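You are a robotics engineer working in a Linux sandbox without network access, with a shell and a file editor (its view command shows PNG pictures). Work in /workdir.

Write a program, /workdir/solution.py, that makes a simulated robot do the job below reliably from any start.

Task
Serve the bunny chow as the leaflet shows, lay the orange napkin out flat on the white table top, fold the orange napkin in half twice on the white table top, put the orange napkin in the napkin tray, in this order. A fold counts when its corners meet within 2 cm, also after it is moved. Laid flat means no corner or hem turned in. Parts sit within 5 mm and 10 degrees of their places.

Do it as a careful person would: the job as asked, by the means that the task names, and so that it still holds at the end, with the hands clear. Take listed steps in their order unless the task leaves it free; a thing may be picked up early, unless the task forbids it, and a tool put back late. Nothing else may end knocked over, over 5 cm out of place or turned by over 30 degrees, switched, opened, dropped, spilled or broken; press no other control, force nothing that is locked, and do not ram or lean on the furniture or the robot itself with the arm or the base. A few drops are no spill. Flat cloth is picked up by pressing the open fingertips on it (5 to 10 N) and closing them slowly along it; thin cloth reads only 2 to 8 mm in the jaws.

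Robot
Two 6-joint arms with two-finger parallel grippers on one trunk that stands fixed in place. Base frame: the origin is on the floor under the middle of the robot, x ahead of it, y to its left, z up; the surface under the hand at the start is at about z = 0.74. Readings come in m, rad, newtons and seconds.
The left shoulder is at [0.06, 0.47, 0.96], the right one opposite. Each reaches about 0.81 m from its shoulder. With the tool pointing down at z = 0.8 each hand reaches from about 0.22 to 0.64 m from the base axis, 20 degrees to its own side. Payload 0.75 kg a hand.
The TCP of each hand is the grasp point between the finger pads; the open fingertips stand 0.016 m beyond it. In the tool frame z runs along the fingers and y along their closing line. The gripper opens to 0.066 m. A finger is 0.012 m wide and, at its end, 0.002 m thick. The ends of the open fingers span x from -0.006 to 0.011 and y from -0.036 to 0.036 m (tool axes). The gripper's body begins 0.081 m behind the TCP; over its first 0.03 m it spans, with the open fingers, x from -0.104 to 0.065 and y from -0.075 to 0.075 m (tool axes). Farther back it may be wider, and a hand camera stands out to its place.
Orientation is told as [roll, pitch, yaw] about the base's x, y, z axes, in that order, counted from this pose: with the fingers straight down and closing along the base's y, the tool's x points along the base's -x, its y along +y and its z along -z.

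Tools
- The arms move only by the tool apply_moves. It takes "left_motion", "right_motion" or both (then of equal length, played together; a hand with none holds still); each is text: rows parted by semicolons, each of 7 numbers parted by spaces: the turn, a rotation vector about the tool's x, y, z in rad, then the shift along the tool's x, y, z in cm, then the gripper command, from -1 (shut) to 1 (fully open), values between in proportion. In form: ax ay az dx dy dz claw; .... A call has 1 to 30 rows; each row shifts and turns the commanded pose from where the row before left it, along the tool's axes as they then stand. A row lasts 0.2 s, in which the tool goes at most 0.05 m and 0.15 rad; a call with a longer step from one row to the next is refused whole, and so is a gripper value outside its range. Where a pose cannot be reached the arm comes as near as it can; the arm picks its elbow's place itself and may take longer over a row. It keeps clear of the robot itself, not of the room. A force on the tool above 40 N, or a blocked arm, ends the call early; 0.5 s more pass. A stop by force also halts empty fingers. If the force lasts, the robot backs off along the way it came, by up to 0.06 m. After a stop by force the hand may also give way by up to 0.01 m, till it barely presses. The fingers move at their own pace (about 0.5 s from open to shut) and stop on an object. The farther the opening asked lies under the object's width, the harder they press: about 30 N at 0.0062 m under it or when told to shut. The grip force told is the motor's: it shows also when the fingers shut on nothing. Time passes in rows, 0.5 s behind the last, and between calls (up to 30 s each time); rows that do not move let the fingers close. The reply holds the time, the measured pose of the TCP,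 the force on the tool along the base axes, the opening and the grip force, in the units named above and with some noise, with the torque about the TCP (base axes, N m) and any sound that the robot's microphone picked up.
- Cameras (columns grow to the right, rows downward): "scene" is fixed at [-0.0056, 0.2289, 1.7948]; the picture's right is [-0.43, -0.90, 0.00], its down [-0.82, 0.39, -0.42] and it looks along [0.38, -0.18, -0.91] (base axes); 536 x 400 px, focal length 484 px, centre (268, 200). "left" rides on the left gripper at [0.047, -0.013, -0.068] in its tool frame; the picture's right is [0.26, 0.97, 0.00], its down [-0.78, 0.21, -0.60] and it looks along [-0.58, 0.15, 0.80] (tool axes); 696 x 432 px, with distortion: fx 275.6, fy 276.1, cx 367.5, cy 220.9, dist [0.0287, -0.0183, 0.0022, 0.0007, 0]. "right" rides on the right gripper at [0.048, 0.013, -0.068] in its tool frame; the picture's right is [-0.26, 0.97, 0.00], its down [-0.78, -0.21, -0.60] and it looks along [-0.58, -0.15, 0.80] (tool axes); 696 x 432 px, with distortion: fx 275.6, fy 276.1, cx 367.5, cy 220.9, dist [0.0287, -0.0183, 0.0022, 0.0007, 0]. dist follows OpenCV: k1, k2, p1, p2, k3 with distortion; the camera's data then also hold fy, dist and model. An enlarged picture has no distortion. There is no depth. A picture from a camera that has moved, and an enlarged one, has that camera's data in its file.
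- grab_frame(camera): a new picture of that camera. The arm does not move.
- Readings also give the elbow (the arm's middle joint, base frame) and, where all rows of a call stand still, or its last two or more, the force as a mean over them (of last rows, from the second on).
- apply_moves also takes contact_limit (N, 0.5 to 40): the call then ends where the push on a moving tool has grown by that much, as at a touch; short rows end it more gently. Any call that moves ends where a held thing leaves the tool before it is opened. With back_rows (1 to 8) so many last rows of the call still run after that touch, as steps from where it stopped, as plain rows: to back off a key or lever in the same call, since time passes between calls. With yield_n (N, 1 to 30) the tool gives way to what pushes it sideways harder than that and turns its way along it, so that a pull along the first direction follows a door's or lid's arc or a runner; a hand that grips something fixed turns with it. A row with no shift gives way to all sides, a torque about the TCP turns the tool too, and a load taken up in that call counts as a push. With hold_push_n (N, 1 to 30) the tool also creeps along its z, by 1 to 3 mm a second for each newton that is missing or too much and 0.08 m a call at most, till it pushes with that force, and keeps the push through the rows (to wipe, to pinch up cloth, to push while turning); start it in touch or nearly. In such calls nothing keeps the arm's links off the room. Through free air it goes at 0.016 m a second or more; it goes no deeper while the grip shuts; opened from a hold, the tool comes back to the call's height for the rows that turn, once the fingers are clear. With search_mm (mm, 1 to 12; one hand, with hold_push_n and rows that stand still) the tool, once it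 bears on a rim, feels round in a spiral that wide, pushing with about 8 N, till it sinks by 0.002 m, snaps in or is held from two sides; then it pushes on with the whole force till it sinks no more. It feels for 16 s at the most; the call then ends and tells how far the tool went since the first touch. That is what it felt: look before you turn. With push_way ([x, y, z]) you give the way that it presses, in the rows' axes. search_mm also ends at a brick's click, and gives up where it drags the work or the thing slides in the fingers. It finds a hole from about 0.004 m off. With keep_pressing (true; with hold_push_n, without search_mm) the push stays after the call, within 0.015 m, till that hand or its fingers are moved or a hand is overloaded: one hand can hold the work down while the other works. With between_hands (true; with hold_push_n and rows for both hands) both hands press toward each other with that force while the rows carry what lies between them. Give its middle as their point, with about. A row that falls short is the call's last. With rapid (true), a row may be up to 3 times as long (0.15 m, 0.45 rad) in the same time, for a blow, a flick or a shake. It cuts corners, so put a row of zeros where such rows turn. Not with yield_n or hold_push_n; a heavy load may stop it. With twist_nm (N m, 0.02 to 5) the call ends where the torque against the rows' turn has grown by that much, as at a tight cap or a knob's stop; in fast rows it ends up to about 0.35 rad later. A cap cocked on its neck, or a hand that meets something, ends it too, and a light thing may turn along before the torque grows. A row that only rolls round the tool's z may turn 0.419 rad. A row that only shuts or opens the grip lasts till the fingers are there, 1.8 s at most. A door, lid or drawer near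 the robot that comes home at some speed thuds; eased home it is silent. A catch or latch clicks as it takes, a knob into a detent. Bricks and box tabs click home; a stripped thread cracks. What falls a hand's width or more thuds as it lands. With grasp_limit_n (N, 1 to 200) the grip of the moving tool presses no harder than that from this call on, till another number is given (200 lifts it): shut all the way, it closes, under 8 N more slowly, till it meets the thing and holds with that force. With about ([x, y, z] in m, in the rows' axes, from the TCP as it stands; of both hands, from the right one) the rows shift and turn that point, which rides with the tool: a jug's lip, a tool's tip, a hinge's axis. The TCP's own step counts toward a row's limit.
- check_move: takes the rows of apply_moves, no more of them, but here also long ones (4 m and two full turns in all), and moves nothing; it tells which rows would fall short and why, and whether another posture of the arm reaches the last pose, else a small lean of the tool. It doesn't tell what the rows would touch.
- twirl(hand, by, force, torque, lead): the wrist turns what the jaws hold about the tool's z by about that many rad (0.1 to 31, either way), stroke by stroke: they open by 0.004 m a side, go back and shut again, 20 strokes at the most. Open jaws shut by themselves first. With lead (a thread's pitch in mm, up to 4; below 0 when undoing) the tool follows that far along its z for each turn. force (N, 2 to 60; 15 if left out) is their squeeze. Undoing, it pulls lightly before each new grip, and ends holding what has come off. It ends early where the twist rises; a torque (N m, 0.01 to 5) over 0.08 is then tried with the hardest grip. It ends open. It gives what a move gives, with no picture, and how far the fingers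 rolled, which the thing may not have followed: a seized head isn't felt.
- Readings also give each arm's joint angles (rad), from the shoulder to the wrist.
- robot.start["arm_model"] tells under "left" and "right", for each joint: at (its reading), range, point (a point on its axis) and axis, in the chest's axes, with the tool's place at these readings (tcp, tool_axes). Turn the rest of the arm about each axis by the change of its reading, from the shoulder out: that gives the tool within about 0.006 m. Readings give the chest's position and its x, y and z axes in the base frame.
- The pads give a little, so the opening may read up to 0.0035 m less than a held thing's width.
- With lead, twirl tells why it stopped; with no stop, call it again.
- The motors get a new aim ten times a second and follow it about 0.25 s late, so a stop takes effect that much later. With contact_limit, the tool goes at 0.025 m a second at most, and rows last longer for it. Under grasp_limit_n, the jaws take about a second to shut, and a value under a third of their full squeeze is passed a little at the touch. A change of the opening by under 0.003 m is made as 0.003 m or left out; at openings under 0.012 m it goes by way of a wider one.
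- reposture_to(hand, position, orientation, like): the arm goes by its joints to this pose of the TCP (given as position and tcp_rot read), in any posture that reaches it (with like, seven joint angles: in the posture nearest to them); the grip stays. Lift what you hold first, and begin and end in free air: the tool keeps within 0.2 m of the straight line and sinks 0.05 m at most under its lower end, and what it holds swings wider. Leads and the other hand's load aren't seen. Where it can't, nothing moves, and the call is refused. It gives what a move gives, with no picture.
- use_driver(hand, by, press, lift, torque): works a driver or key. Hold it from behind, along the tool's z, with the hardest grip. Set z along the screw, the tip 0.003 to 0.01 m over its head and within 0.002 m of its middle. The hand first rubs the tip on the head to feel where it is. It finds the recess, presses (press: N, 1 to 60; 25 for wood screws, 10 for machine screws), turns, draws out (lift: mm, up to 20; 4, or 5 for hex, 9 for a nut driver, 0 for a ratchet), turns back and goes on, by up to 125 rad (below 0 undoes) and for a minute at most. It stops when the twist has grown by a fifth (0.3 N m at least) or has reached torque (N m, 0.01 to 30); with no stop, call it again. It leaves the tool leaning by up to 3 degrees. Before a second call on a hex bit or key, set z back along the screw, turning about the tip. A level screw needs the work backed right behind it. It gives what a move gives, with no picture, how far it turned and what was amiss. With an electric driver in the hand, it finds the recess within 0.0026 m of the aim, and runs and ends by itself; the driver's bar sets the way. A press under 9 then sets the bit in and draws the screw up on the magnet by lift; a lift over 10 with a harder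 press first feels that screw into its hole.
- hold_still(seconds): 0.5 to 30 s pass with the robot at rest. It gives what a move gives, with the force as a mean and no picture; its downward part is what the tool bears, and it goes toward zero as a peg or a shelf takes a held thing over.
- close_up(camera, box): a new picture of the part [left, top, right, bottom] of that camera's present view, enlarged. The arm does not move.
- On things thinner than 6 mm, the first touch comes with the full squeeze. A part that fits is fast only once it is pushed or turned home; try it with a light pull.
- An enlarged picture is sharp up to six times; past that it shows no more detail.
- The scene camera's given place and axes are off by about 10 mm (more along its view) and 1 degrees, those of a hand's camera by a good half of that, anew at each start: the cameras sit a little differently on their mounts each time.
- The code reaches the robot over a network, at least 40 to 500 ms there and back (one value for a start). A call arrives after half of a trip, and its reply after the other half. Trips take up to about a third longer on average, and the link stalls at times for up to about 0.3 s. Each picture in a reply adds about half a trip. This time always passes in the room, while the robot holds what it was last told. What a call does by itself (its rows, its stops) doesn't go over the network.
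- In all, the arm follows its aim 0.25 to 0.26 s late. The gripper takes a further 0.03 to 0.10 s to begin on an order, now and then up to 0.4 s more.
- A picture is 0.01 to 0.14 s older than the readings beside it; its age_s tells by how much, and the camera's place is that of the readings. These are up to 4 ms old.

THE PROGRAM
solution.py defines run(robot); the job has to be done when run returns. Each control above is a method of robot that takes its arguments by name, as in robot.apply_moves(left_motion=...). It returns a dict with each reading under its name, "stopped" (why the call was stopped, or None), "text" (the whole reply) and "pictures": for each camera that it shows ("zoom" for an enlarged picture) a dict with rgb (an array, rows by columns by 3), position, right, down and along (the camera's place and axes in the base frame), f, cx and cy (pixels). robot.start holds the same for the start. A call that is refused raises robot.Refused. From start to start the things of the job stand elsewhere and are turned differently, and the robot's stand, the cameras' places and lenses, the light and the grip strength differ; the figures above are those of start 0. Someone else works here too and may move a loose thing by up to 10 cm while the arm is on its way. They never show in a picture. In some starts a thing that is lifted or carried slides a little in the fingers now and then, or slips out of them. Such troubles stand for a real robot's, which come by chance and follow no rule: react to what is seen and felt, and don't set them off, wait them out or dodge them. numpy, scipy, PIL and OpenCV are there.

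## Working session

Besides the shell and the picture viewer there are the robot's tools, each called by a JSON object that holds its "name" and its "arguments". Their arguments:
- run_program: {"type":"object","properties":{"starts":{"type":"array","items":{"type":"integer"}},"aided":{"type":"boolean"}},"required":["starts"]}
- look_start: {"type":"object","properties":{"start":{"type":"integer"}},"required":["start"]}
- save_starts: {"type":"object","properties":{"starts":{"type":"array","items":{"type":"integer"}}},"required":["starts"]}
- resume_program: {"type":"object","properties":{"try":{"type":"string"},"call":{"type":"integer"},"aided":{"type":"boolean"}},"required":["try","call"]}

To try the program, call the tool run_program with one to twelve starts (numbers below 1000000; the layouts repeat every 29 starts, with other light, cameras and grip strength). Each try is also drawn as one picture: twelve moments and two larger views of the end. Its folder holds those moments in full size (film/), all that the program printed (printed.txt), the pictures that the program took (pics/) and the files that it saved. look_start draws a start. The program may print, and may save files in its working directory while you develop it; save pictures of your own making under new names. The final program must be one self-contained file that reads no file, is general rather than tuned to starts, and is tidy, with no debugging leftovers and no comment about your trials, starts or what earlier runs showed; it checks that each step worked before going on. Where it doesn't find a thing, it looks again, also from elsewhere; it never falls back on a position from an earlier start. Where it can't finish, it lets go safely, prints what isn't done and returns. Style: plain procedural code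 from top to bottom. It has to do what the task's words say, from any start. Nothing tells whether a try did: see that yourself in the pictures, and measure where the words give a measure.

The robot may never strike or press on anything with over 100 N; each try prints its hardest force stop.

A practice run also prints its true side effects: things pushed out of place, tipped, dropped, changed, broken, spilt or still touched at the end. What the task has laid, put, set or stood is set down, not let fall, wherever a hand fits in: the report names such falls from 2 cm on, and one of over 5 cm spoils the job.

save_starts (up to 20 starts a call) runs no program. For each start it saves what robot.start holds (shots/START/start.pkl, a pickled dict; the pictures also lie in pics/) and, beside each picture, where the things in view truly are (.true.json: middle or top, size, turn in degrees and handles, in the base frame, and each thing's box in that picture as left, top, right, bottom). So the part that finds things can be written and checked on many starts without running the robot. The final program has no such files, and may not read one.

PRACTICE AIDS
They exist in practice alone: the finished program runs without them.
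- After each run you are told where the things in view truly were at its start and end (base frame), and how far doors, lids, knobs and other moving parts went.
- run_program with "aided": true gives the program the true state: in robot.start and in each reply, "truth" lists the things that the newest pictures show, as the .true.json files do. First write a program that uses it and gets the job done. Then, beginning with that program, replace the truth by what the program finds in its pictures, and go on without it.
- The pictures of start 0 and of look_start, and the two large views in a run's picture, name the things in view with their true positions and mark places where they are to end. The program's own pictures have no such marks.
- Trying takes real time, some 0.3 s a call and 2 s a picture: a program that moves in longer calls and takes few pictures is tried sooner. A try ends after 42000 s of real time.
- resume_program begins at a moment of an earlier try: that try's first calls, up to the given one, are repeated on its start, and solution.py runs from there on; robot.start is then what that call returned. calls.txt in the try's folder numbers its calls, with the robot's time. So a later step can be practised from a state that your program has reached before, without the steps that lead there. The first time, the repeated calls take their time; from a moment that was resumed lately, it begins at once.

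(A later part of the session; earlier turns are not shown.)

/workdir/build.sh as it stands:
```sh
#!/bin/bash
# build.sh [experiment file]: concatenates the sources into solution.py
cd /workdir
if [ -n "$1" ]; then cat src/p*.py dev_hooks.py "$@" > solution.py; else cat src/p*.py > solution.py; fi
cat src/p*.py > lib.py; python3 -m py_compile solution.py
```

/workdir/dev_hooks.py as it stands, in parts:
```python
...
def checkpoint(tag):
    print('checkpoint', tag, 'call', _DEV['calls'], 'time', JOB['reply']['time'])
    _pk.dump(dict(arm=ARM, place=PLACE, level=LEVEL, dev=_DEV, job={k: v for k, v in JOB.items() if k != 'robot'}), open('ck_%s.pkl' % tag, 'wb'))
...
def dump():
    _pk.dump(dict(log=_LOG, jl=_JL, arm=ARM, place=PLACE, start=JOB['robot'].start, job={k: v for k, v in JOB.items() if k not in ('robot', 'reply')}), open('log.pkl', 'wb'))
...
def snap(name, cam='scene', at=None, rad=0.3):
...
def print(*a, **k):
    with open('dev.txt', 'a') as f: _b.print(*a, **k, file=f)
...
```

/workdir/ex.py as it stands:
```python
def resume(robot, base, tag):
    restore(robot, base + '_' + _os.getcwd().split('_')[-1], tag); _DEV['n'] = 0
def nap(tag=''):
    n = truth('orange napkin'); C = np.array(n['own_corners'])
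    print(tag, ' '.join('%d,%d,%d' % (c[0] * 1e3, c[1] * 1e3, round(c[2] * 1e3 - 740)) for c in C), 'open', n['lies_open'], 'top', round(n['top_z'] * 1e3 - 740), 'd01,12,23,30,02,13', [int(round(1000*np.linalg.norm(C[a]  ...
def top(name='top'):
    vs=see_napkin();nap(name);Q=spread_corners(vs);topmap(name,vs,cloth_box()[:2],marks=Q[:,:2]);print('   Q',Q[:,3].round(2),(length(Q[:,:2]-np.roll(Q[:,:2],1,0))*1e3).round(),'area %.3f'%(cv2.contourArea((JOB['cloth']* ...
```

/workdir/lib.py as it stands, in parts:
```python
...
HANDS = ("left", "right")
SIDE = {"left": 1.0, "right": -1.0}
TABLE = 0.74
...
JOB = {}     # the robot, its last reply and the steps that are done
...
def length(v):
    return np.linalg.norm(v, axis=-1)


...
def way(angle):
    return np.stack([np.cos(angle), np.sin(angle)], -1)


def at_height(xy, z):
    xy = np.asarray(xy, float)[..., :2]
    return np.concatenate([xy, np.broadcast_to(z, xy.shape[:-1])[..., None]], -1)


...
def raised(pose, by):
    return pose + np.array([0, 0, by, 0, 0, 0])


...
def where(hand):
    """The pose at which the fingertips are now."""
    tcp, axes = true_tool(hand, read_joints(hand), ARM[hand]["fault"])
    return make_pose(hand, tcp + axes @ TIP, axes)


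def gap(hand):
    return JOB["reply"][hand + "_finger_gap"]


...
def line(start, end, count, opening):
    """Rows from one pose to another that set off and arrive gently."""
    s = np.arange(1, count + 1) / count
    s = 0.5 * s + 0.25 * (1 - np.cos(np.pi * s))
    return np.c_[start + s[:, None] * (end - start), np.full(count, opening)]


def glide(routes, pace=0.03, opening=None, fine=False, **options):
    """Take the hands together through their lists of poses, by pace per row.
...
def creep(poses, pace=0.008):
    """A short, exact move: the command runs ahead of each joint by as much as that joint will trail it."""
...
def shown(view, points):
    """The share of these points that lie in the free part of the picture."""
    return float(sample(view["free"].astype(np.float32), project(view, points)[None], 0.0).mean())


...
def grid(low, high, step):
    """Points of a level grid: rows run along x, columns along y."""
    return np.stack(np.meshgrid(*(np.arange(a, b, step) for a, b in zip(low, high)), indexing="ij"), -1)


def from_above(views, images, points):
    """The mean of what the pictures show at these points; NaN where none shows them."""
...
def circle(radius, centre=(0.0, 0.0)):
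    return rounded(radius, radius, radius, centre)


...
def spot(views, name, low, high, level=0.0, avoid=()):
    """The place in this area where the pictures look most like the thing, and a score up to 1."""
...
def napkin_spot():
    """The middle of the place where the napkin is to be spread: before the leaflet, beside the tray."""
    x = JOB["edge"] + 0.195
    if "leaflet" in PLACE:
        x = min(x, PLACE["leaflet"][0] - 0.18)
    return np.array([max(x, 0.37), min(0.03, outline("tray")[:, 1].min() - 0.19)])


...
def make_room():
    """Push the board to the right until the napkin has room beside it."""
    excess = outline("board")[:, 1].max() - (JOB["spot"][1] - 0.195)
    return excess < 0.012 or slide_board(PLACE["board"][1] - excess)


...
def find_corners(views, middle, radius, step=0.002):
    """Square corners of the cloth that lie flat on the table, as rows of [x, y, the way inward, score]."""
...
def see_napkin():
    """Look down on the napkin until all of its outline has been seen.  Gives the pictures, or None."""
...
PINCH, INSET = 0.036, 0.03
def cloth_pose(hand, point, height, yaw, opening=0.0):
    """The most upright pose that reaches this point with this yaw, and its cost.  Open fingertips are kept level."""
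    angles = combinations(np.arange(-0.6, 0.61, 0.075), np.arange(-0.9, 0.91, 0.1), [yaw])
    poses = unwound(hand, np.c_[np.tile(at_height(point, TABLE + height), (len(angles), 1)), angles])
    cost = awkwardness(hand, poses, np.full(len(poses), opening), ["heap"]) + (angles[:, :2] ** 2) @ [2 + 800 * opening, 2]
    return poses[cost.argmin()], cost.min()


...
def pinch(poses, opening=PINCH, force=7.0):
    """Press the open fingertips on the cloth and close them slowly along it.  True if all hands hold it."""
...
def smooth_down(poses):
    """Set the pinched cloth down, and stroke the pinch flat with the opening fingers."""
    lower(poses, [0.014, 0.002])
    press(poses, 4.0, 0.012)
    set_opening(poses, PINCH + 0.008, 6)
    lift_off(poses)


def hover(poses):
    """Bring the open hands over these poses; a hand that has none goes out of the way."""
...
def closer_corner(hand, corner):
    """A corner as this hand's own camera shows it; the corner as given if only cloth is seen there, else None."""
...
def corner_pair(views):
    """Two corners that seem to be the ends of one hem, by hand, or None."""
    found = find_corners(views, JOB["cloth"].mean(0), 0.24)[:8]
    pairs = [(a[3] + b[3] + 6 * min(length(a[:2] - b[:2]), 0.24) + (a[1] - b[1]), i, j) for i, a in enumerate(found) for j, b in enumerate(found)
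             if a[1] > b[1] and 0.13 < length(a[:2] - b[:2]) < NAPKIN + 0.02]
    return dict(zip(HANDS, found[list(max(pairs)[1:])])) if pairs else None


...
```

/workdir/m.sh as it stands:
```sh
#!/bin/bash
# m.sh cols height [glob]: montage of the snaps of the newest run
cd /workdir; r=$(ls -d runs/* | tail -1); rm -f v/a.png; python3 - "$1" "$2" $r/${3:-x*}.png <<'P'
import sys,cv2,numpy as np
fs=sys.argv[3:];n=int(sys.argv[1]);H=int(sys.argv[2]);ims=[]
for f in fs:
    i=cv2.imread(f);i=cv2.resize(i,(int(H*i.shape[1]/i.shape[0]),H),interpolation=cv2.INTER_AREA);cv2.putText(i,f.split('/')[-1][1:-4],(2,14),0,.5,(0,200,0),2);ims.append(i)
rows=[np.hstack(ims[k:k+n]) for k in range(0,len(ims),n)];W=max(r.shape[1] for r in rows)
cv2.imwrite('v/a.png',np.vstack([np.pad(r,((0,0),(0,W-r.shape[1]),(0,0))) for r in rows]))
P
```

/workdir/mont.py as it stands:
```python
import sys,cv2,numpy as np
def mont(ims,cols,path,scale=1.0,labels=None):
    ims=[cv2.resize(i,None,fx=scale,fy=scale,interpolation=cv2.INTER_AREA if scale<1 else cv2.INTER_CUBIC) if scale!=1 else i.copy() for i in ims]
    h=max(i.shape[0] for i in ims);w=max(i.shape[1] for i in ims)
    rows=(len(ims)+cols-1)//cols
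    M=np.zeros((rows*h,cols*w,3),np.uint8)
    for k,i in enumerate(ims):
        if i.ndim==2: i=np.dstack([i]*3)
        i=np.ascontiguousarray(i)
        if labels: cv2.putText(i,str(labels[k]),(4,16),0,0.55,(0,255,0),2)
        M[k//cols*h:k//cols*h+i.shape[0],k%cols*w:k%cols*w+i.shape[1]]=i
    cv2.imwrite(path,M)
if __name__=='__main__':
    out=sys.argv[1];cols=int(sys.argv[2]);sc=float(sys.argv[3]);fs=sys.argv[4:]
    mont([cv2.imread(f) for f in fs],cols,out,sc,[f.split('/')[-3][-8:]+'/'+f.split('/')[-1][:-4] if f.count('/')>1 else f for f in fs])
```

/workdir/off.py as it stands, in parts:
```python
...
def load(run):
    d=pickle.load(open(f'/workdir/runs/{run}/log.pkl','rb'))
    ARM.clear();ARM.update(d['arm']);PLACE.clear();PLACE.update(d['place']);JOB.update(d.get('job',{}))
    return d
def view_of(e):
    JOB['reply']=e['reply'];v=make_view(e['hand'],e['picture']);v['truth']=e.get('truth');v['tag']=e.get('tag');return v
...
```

```bash
cd /workdir && tail -30 runs/053_start8/solution.py; echo; tail -25 runs/054_start8/solution.py; python3 - <<'P'
import cv2,numpy as np,glob
fs=sorted(glob.glob('runs/053_start8/x*.png'))+sorted(glob.glob('runs/054_start8/x*.png'))
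ims=[cv2.resize(cv2.imread(f),(480,400)) for f in fs]
while len(ims)%4: ims.append(np.zeros_like(ims[0]))
cv2.imwrite('v/a.png',np.vstack([np.hstack(ims[i:i+4]) for i in range(0,len(ims),4)]))
P
```

```text
import builtins as _b
def say(*a): _b.print(*a); print(*a)
def print(*a, **k):
    with open('dev.txt', 'a') as f: _b.print(*a, **k, file=f)
def aim_truth(view, name, hold):
    t = truth(_NM[name]); tip, tool = view['tool']; mid = tip + tool @ (hold[0] + hold[1] @ [0, 0, SIZE[name][3] / 2])
    base = truth('curry') if name == 'plug' else truth('board'); est = PLACE['loaf' if name == 'plug' else 'board']
    if t and base: print('   EST-TRUE held', ((mid - t['centre']) * 1e3).round(1), 'base', ((est[:2] - base['centre'][:2]) * 1e3).round(1), 'yaw %.0f' % np.degrees(where(view['hand'])[5]))
def resume(robot, base, tag):
    restore(robot, base + '_' + _os.getcwd().split('_')[-1], tag); _DEV['n'] = 0
def run(robot):
    resume(robot,'052','room')
    try:
        JOB['tag']='heap';JOB['spot']=spot=napkin_spot();make_room()
        for _ in range(3):
            vs=see_napkin();C=corner_pair(vs);nap();print(C,len(vs));topmap('heap',vs,JOB['cloth'].mean(0),marks=[c[:2] for c in C.values()])
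            P={h:cloth_pose(h,c[:2]+INSET*way(c[2]),0,c[2]+np.pi,PINCH) for h,c in C.items()};print(P)
            if max(p[1] for p in P.values())<3: break
            shift=spot+[.05,0]-(C['left'][:2]+C['right'][:2])/2
            pull_corner(C['right'],C['right'][:2]+shift,C['right'][2])
        P={h:p[0] for h,p in P.items()}
        print(take_corners(C,P));checkpoint('held')
        x0=spot[0]+.128-.3
        def both(x,z,span): return {h:cloth_pose(h,[x,spot[1]+SIDE[h]*span/2],z,SIDE[h]*np.pi/4)[0] for h in HANDS}
        top=both(x0,.31,.18)
        glide({h:[raised(where(h),.04),top[h]] for h in HANDS},pace=.02);nap()
        for span in np.arange(.19,.275,.01):
            creep(both(x0,.31,span));print('span',round(span,3),round(where('left')[1]-where('right')[1],4),[gap(h) for h in HANDS],[JOB['reply'][h+'_wrist_force'] for h in HANDS])
        snap('hang',at=[x0,spot[1],.9],rad=.25);nap()
    finally: dump()

import builtins as _b
def say(*a): _b.print(*a); print(*a)
def print(*a, **k):
    with open('dev.txt', 'a') as f: _b.print(*a, **k, file=f)
def aim_truth(view, name, hold):
    t = truth(_NM[name]); tip, tool = view['tool']; mid = tip + tool @ (hold[0] + hold[1] @ [0, 0, SIZE[name][3] / 2])
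    base = truth('curry') if name == 'plug' else truth('board'); est = PLACE['loaf' if name == 'plug' else 'board']
    if t and base: print('   EST-TRUE held', ((mid - t['centre']) * 1e3).round(1), 'base', ((est[:2] - base['centre'][:2]) * 1e3).round(1), 'yaw %.0f' % np.degrees(where(view['hand'])[5]))
def resume(robot, base, tag):
    restore(robot, base + '_' + _os.getcwd().split('_')[-1], tag); _DEV['n'] = 0
def top(name='top'):
    JOB['cloth']=JOB['spot']+circle(.1);vs=see_napkin();nap(name);topmap(name,vs,JOB['spot']);return vs
def run(robot):
    resume(robot,'053','held')
    try:
        spot=JOB['spot'];end=spot[0]+.128;x0=end-.29
        T=hem_poses(x0+.04,.32,.18)
        glide({h:[raised(where(h),.04),T[h]] for h in HANDS},pace=.02)
        span=stretch(x0+.04,.32,.18);print(span);nap()
        glide(hem_poses(x0,.31,span),pace=.02);nap();checkpoint('hang');snap('hang',at=[x0,spot[1],.9],rad=.25)
        for s in (.3,.6,1):
            glide(hem_poses(x0+s*(end-x0),.29-s*.27,span),pace=.02);snap('lay',at=[*spot,.8],rad=.25);nap()
        smooth_down(hem_poses(end,0,span,PINCH/3))
        top();checkpoint('laid')
    finally: dump()
```

View /workdir/v/a.png

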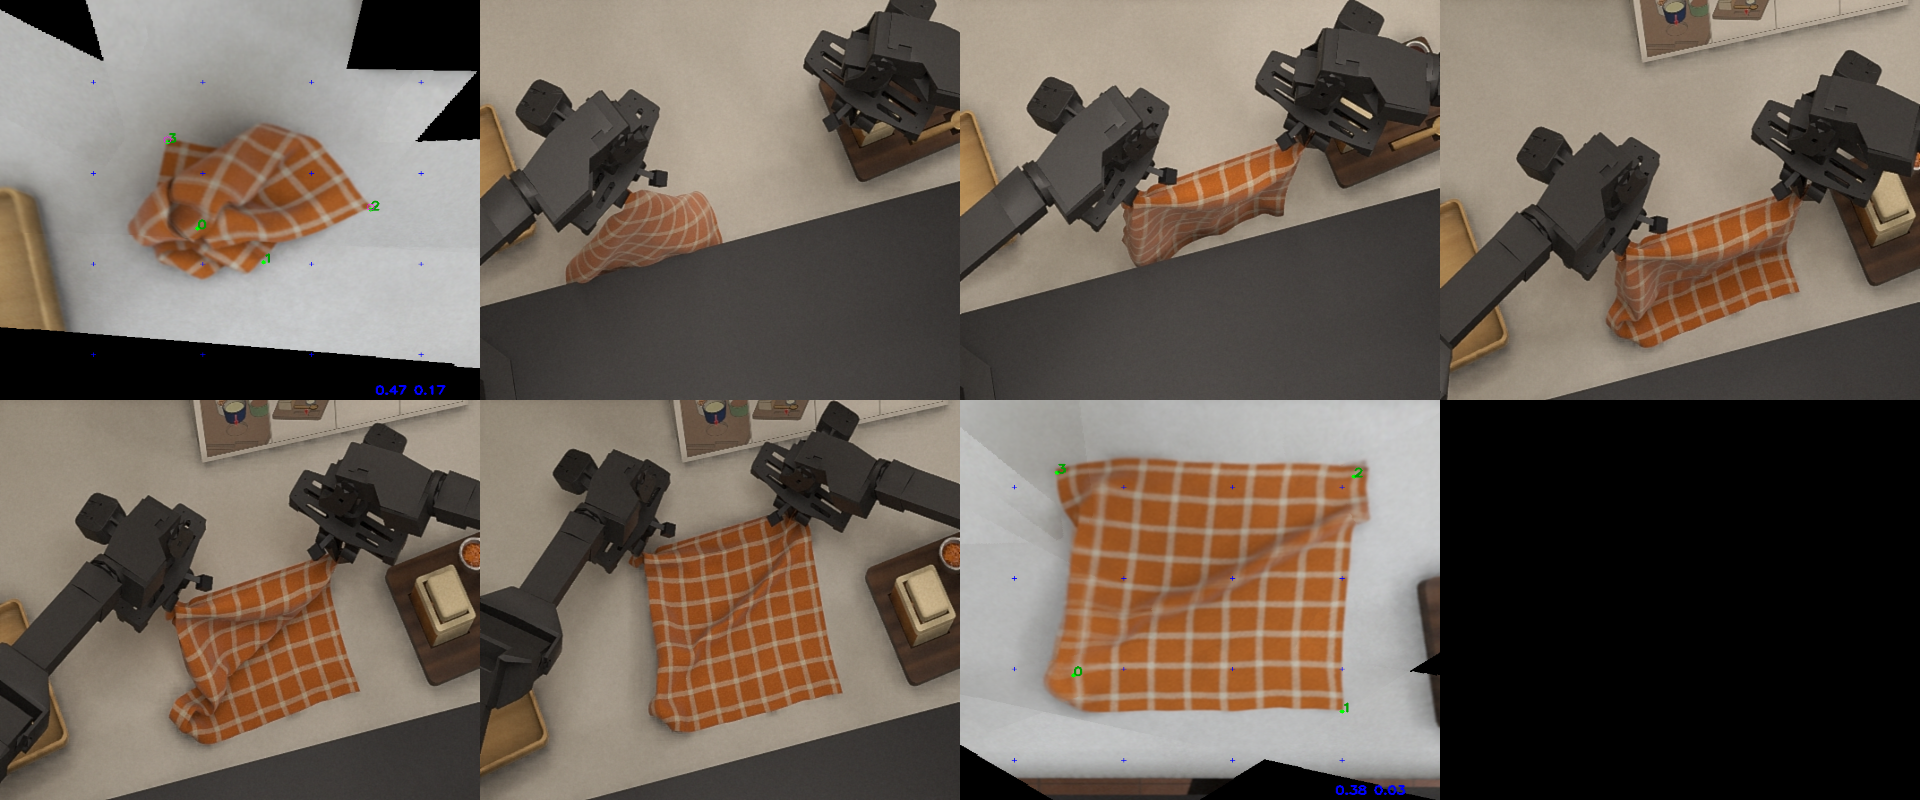

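```bash
cd /workdir && cat > e12.py <<'E'
def run(robot):
    resume(robot,'052','room')
    try:
        JOB['tag']='heap';JOB['spot']=spot=napkin_spot();make_room()
        vs=see_napkin();C=corner_pair(vs);nap();print(C,len(vs))
        def grip(h,c):
            hem=c[2]+SIDE[h]*np.pi/4;side=c[2]-SIDE[h]*np.pi/4
            return c[:2]+.011*way(hem)+.023*way(side),hem+(np.pi if h=='left' else 0)
        P={h:cloth_pose(h,grip(h,c)[0],0,grip(h,c)[1],PINCH) for h,c in C.items()};print(P)
        P={h:p[0] for h,p in P.items()}
        hover(P)
        for h in HANDS:
            c=closer_corner(h,C[h]);P[h][:2]=grip(h,c)[0]
        print(pinch(P));checkpoint('held')
        for h in HANDS: snap('p',h)
        end=spot[0]+.128;x0=end-.29
        def both(x,z,span,o=0): return {h:cloth_pose(h,[x,spot[1]+SIDE[h]*span/2],z,np.pi/2,o)[0] for h in HANDS}
        T=both(x0+.05,.31,.22)
        glide({h:[raised(where(h),.04),T[h]] for h in HANDS},pace=.02);nap()
        for span in np.arange(.23,.33,.01):
            creep(both(x0+.05,.31,span));r=where('left')[1]-where('right')[1];print('span',round(span,3),round(r,4),[gap(h) for h in HANDS])
            if span-r>.004: break
        span=r-.004
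        glide(both(x0,.29,span),pace=.02);nap();checkpoint('hang');snap('hang',at=[x0,spot[1],.9],rad=.25)
        for s in (.3,.6,1):
            glide(both(x0+s*(end-x0),.26-s*.24,span),pace=.02);snap('lay',at=[*spot,.8],rad=.25);nap()
        smooth_down(both(end,0,span,PINCH/3))
        JOB['cloth']=spot+circle(.1);top();checkpoint('laid')
    finally: dump()
E
./build.sh ex.py e12.py
```

```text
(no output)
```

{"name": "resume_program", "arguments": {"try": "052_start8", "call": 285, "aided": true}}

```text
start 8: the program ran to its end; ended at 562 s after 73 calls; force stops 0; side effects: none; picture: runs/056_start8/film.png
truly, at the start (base frame, m): serving board middle [0.293, -0.067, 0.748], turned -87.0 degrees; curry-filled loaf middle [0.48, -0.174, 0.77], turned 85.0 degrees; bread plug middle [0.311, -0.301, 0.752], turned -95.0 degrees; sambal spoon middle [0.503, -0.043, 0.746], turned 108.0 degrees; carrot sambal dish middle [0.516, -0.353, 0.756], turned -104.0 degrees; chutney dish middle [0.562, -0.154, 0.756], turned 70.0 degrees; raita dish middle [0.31, -0.38, 0.756], turned 47.0 degrees; orange napkin middle [0.455, 0.181, 0.76], its own corners [[0.439, 0.205, 0.74], [0.402, 0.144, 0.758], [0.46, 0.046, 0.741], [0.534, 0.232, 0.742]], 27% lying open; white table top top [0.506, 0.04, 0.74], turned -90.0 degrees; tray top [0.357, 0.433, 0.745], turned -79.0 degrees; leaflet middle [0.707, -0.158, 0.873], turned -91.0 degrees; napkin tray middle [0.357, 0.433, 0.754], turned -79.0 degrees
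truly, at the end (base frame, m): serving board middle [0.326, -0.286, 0.748], turned -83.0 degrees; curry-filled loaf middle [0.32, -0.223, 0.779], turned -83.0 degrees; bread plug middle [0.321, -0.225, 0.812], turned 97.0 degrees; sambal spoon middle [0.274, -0.335, 0.755], turned -84.0 degrees; carrot sambal dish middle [0.376, -0.292, 0.765], turned -160.0 degrees; chutney dish middle [0.384, -0.355, 0.765], turned -2.0 degrees; raita dish middle [0.327, -0.331, 0.765], turned 113.0 degrees; orange napkin middle [0.385, 0.032, 0.742], its own corners [[0.233, 0.167, 0.741], [0.254, -0.12, 0.741], [0.535, -0.106, 0.741], [0.508, 0.181, 0.743]], 94% lying open; white table top top [0.506, 0.04, 0.74], turned -90.0 degrees; tray top [0.357, 0.433, 0.745], turned -79.0 degrees; napkin tray middle [0.357, 0.433, 0.754], turned -79.0 degrees
```

```bash
cd /workdir && cat $(ls -d runs/* | tail -1)/dev.txt; ./m.sh 4 360
```

```text
   slide [ 0.3225 -0.2426  4.8289] -0.2848304477778558
   push right [ 0.3094 -0.1313  0.747   0.      0.2     1.6873] 0.2675013286367047
   slide [ 0.3275 -0.2864  4.8264] -0.2848304477778558
 439,205,0 402,144,18 460,46,1 534,232,2 open 0.27 top 67 d01,12,23,30,02,13 [74, 115, 200, 99, 160, 159]
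{'left': array([0.5377, 0.2312, 3.68  , 0.9325]), 'right': array([0.4617, 0.0452, 1.36  , 0.8378])} 2
{'left': (array([ 0.5127,  0.2262,  0.74  , -0.    , -0.    ,  1.3238]), np.float64(3.515361408891134e-30)), 'right': (array([ 0.4584,  0.0705,  0.74  , -0.    , -0.6   ,  0.5746]), np.float64(1.3891329285763485))}
   [305] stop: None [('right hand out of reach, approached as far as the arm can', 'row 21 (row 21: the arm would meet the other arm; short by 0.014 m and 0.0 rad)')]
   corner left [0.    0.002 0.08  0.059]
   no corner right 1.0
   touch [(array([ 0.4, -0.9,  1.8]), 6.9), (array([-4.5,  9. ,  5.1]), 6.1)] gap [0.0022, 0.0022]
True
checkpoint held call 320 time 506.3
 289,148,29 228,-111,52 270,-98,292 273,143,283 open 0.17 top 311 d01,12,23,30,02,13 [267, 244, 241, 255, 361, 346]
span 0.23 0.2311 [0.0019, 0.0022]
span 0.24 0.2378 [0.0019, 0.0022]
span 0.25 0.252 [0.0019, 0.0022]
span 0.26 0.2607 [0.0019, 0.0022]
span 0.27 0.2658 [0.0019, 0.0022]
 201,153,14 179,-115,36 220,-114,275 222,165,267 open 0.16 top 295 d01,12,23,30,02,13 [270, 242, 279, 254, 374, 366]
checkpoint hang call 329 time 518.0
 198,158,1 245,-125,1 306,-114,182 307,164,171 open 0.33 top 202 d01,12,23,30,02,13 [287, 191, 278, 202, 344, 341]
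 200,157,1 240,-127,1 391,-113,107 391,169,93 open 0.6 top 126 d01,12,23,30,02,13 [287, 185, 282, 212, 347, 345]
 231,170,1 247,-119,1 504,-110,8 501,171,1 open 0.9 top 29 d01,12,23,30,02,13 [289, 257, 281, 270, 391, 386]
top 233,167,1 254,-120,1 535,-106,1 508,181,3 open 0.94 top 13 d01,12,23,30,02,13 [288, 281, 288, 275, 407, 394]
   Q [0.68 0.91 0.93 0.48] [291. 278. 289. 278.] area 0.918
checkpoint laid call 358 time 561.8
```

View /workdir/v/a.png

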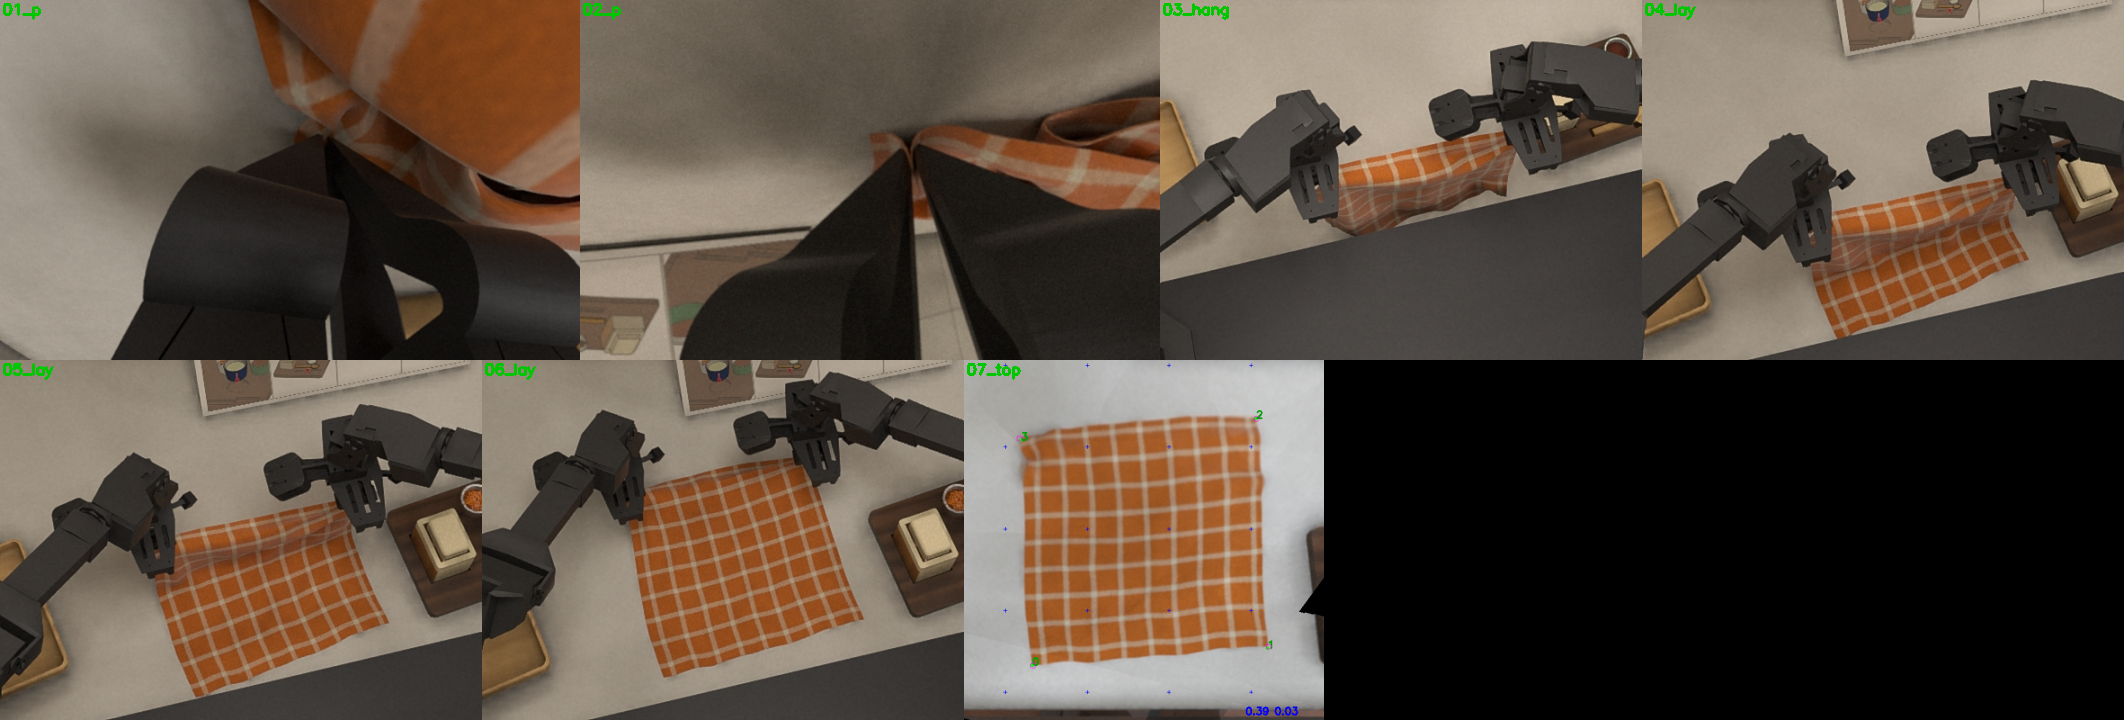

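```bash
cd /workdir && cat t25.py; cat off.py; python3 - <<'P'
import json,glob,numpy as np
for s in range(29):
    T={}
    for f in glob.glob('shots/%d/pics/*.true.json'%s):
        d=json.load(open(f)); d=d if isinstance(d,list) else d.get('things',d)
        for t in d: T[t['name']]=t
    n=[t for k,t in T.items() if 'orange napkin' in k][0];tr=T.get('napkin tray')
    C=np.array(n['own_corners'])
    print(s,' '.join('%d,%d,%d'%(c[0]*1e3,c[1]*1e3,c[2]*1e3-740) for c in C),'d23 %d'%(1e3*np.linalg.norm(C[2]-C[3])),'R2 %.2f L3 %.2f'%(np.hypot(C[2,0]-.06,C[2,1]+.47),np.hypot(C[3,0]-.06,C[3,1]-.47)),tr and tr['centre'][:2])
P
ls runs/05[0-2]*/x*heap* | wc -l; ls v
```

```text
from off import *
import glob,time
for run in sorted(glob.glob('runs/052*'))+sorted(glob.glob('runs/051*'))+['runs/050_start1','runs/050_start7','runs/050_start27']:
    d=load(run[5:]);L=[e for e in d['log'] if e['tag']=='heap'] or [e for e in d['log'][:6] if e['hand']=='left']
    T=L[-1]['truth']['orange napkin'];C=np.array(T['own_corners'])[:,:2]
    vs=[view_of(e) for e in L];t=time.time();F=find_corners(vs,np.array(T['centre'][:2]),.18)
    print(run[5:],' | '.join('%.2f c%d:%d r%d a%d'%(f[3],length(C-f[:2]).argmin(),length(C-f[:2]).min()*1e3,length(f[:2]-JOB['cloth'].mean(0))*1e3,np.degrees(wrap(f[2]-heading(JOB['cloth'].mean(0)-f[:2])))) for f in F[:6]),'%.1fs'%(time.time()-t))
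# offline helpers
import pickle, copy, cv2, numpy as np
from lib import *
import lib
from mont import mont
np.set_printoptions(precision=4, suppress=True, linewidth=170)
def load(run):
    d=pickle.load(open(f'/workdir/runs/{run}/log.pkl','rb'))
    ARM.clear();ARM.update(d['arm']);PLACE.clear();PLACE.update(d['place']);JOB.update(d.get('job',{}))
    return d
def view_of(e):
    JOB['reply']=e['reply'];v=make_view(e['hand'],e['picture']);v['truth']=e.get('truth');v['tag']=e.get('tag');return v
def draw(view,pts,col=(0,255,0),im=None,s=1):
    im=cv2.resize(view['rgb'][...,::-1],None,fx=s,fy=s,interpolation=cv2.INTER_CUBIC) if im is None else im
    for p in project(view,pts):
        if np.abs(p).max()<3000: cv2.circle(im,(int((p[0]+.5)*s*16-8),int((p[1]+.5)*s*16-8)),10,col,-1,cv2.LINE_AA,4)
    return im
def crop(im,view,pts,s,m=15):
    p=project(view,pts);a=np.maximum(p.min(0)-m,0)*s;b=(p.max(0)+m)*s
    return im[int(a[1]):int(b[1]),int(a[0]):int(b[0])]
0 447,205,1 422,133,9 506,51,1 531,258,3 d23 208 R2 0.69 L3 0.52 [0.389, 0.428]
1 447,202,0 418,111,20 496,51,1 566,292,1 d23 250 R2 0.68 L3 0.54 [0.38, 0.401]
2 427,206,1 385,115,22 442,46,1 521,225,4 d23 195 R2 0.64 L3 0.52 [0.346, 0.463]
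3 348,197,1 331,107,6 410,60,3 429,270,1 d23 210 R2 0.64 L3 0.42 [0.365, 0.44]
4 443,140,0 389,57,21 429,-34,2 568,156,1 d23 235 R2 0.57 L3 0.60 [0.449, 0.347]
5 442,82,0 400,23,14 485,-80,1 515,132,3 d23 214 R2 0.58 L3 0.57 [0.428, 0.373]
6 536,255,0 564,155,6 599,95,1 620,304,1 d23 210 R2 0.78 L3 0.58 None
7 371,318,1 307,247,0 361,182,1 507,354,1 d23 225 R2 0.72 L3 0.46 [0.343, 0.558]
8 439,205,0 402,144,18 460,46,1 534,232,2 d23 200 R2 0.65 L3 0.53 [0.357, 0.433]
9 319,87,1 363,-29,17 400,-47,1 400,174,1 d23 220 R2 0.54 L3 0.45 [0.358, 0.328]
10 455,267,1 415,215,15 449,127,1 553,300,0 d23 201 R2 0.71 L3 0.52 None
11 419,213,1 424,91,4 427,40,1 511,244,4 d23 220 R2 0.63 L3 0.50 [0.355, 0.346]
12 489,116,0 452,57,16 509,-24,1 598,180,4 d23 222 R2 0.63 L3 0.61 [0.466, 0.298]
13 351,74,0 337,7,15 470,-67,1 454,163,3 d23 230 R2 0.57 L3 0.50 [0.331, 0.303]
14 466,178,0 434,91,17 500,50,1 572,255,1 d23 217 R2 0.68 L3 0.56 None
15 347,209,0 293,140,17 372,46,1 456,261,1 d23 230 R2 0.60 L3 0.45 [0.355, 0.514]
16 404,289,1 349,258,18 358,135,1 538,260,1 d23 219 R2 0.67 L3 0.52 [0.321, 0.474]
17 482,253,1 525,139,12 536,112,1 575,315,1 d23 206 R2 0.75 L3 0.54 [0.432, 0.474]
18 387,225,1 353,150,13 387,83,4 484,277,1 d23 216 R2 0.64 L3 0.47 [0.313, 0.453]
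19 433,206,0 396,166,16 453,49,1 541,247,2 d23 216 R2 0.65 L3 0.53 None
20 415,139,0 391,61,29 494,2,14 508,198,2 d23 196 R2 0.64 L3 0.52 [0.461, 0.447]
21 340,133,1 320,76,18 402,-16,1 445,220,1 d23 239 R2 0.57 L3 0.46 [0.424, 0.349]
22 404,67,0 370,8,6 425,-100,6 503,92,1 d23 207 R2 0.52 L3 0.58 [0.304, 0.348]
23 427,220,1 451,106,8 458,61,1 512,270,4 d23 215 R2 0.66 L3 0.49 [0.443, 0.449]
24 435,68,0 382,-13,3 426,-80,1 550,125,1 d23 239 R2 0.53 L3 0.60 [0.371, 0.346]
25 359,170,0 339,112,11 432,32,1 430,231,1 d23 199 R2 0.62 L3 0.44 [0.403, 0.452]
26 356,202,1 325,152,26 407,47,2 441,266,8 d23 221 R2 0.62 L3 0.43 [0.311, 0.446]
27 385,148,0 348,87,27 454,4,1 475,211,1 d23 208 R2 0.62 L3 0.49 [0.362, 0.382]
28 299,117,0 271,44,9 338,-29,1 404,162,1 d23 202 R2 0.52 L3 0.46 None
7
a.png
b.png
```

```bash
cd /workdir && cat > t26.py <<'E'
from off import *
import glob,time
ims=[]
for run in sorted(glob.glob('runs/052*'))+sorted(glob.glob('runs/051*'))+['runs/050_start1','runs/050_start7','runs/050_start27']:
    d=load(run[5:]);L=[e for e in d['log'] if e['tag']=='heap'] or [e for e in d['log'][:6] if e['hand']=='left']
    T=L[-1]['truth']['orange napkin'];C=np.array(T['own_corners'])[:,:2]
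    vs=[view_of(e) for e in L];c=np.array(T['centre'][:2]);F=find_corners(vs,c,.18);rad=.17
    vs=sorted(vs,key=lambda v:-shown(v,at_height(c+circle(.13),TABLE))+length(v['eye'][:2]-c))[:1]
    pts = at_height(grid(c - rad, c + rad, rad / 165), TABLE)[:330,:330]
    im = np.dstack([from_above(vs, [np.where(v['free'], v['rgb'][..., k] / v['white'][k] * 200, np.nan).astype(np.float32) for v in vs], pts) for k in (2, 1, 0)])
    im = np.ascontiguousarray(np.clip(np.nan_to_num(im), 0, 255).astype(np.uint8)[::-1, ::-1])
    px = lambda p: (int((c[1] + rad - p[1]) * 165 / rad), int((c[0] + rad - p[0]) * 165 / rad))
    for i,p in enumerate(C): cv2.putText(im,str(i),px(p),0,.5,(0,160,0),2)
    for f in F[:5]: cv2.line(im,px(f),px(f[:2]+.03*way(f[2])),(255,0,0),1);cv2.putText(im,'%.2f'%f[3],px(f[:2]-.02*way(f[2])+[0,.02]),0,.4,(255,0,0),1)
    cv2.putText(im,run[9:],(2,14),0,.5,(0,0,255),1);ims.append(im)
while len(ims)%6: ims.append(ims[0]*0)
cv2.imwrite('v/a.png',np.vstack([np.hstack(ims[i:i+6]) for i in range(0,len(ims),6)]))
E
python3 t26.py; python3 -c "
import pickle
d=pickle.load(open('/workdir/shots/0/start.pkl','rb'));print(d['arm_model']['right']['range'])"
```

```text
[[-3.05433, 3.05433], [-1.81514, 1.22173], [0.0, 0.0], [0.03491, 3.10669], [-3.05433, 3.05433], [-1.8326, 2.19911], [-3.05433, 3.05433]]
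```

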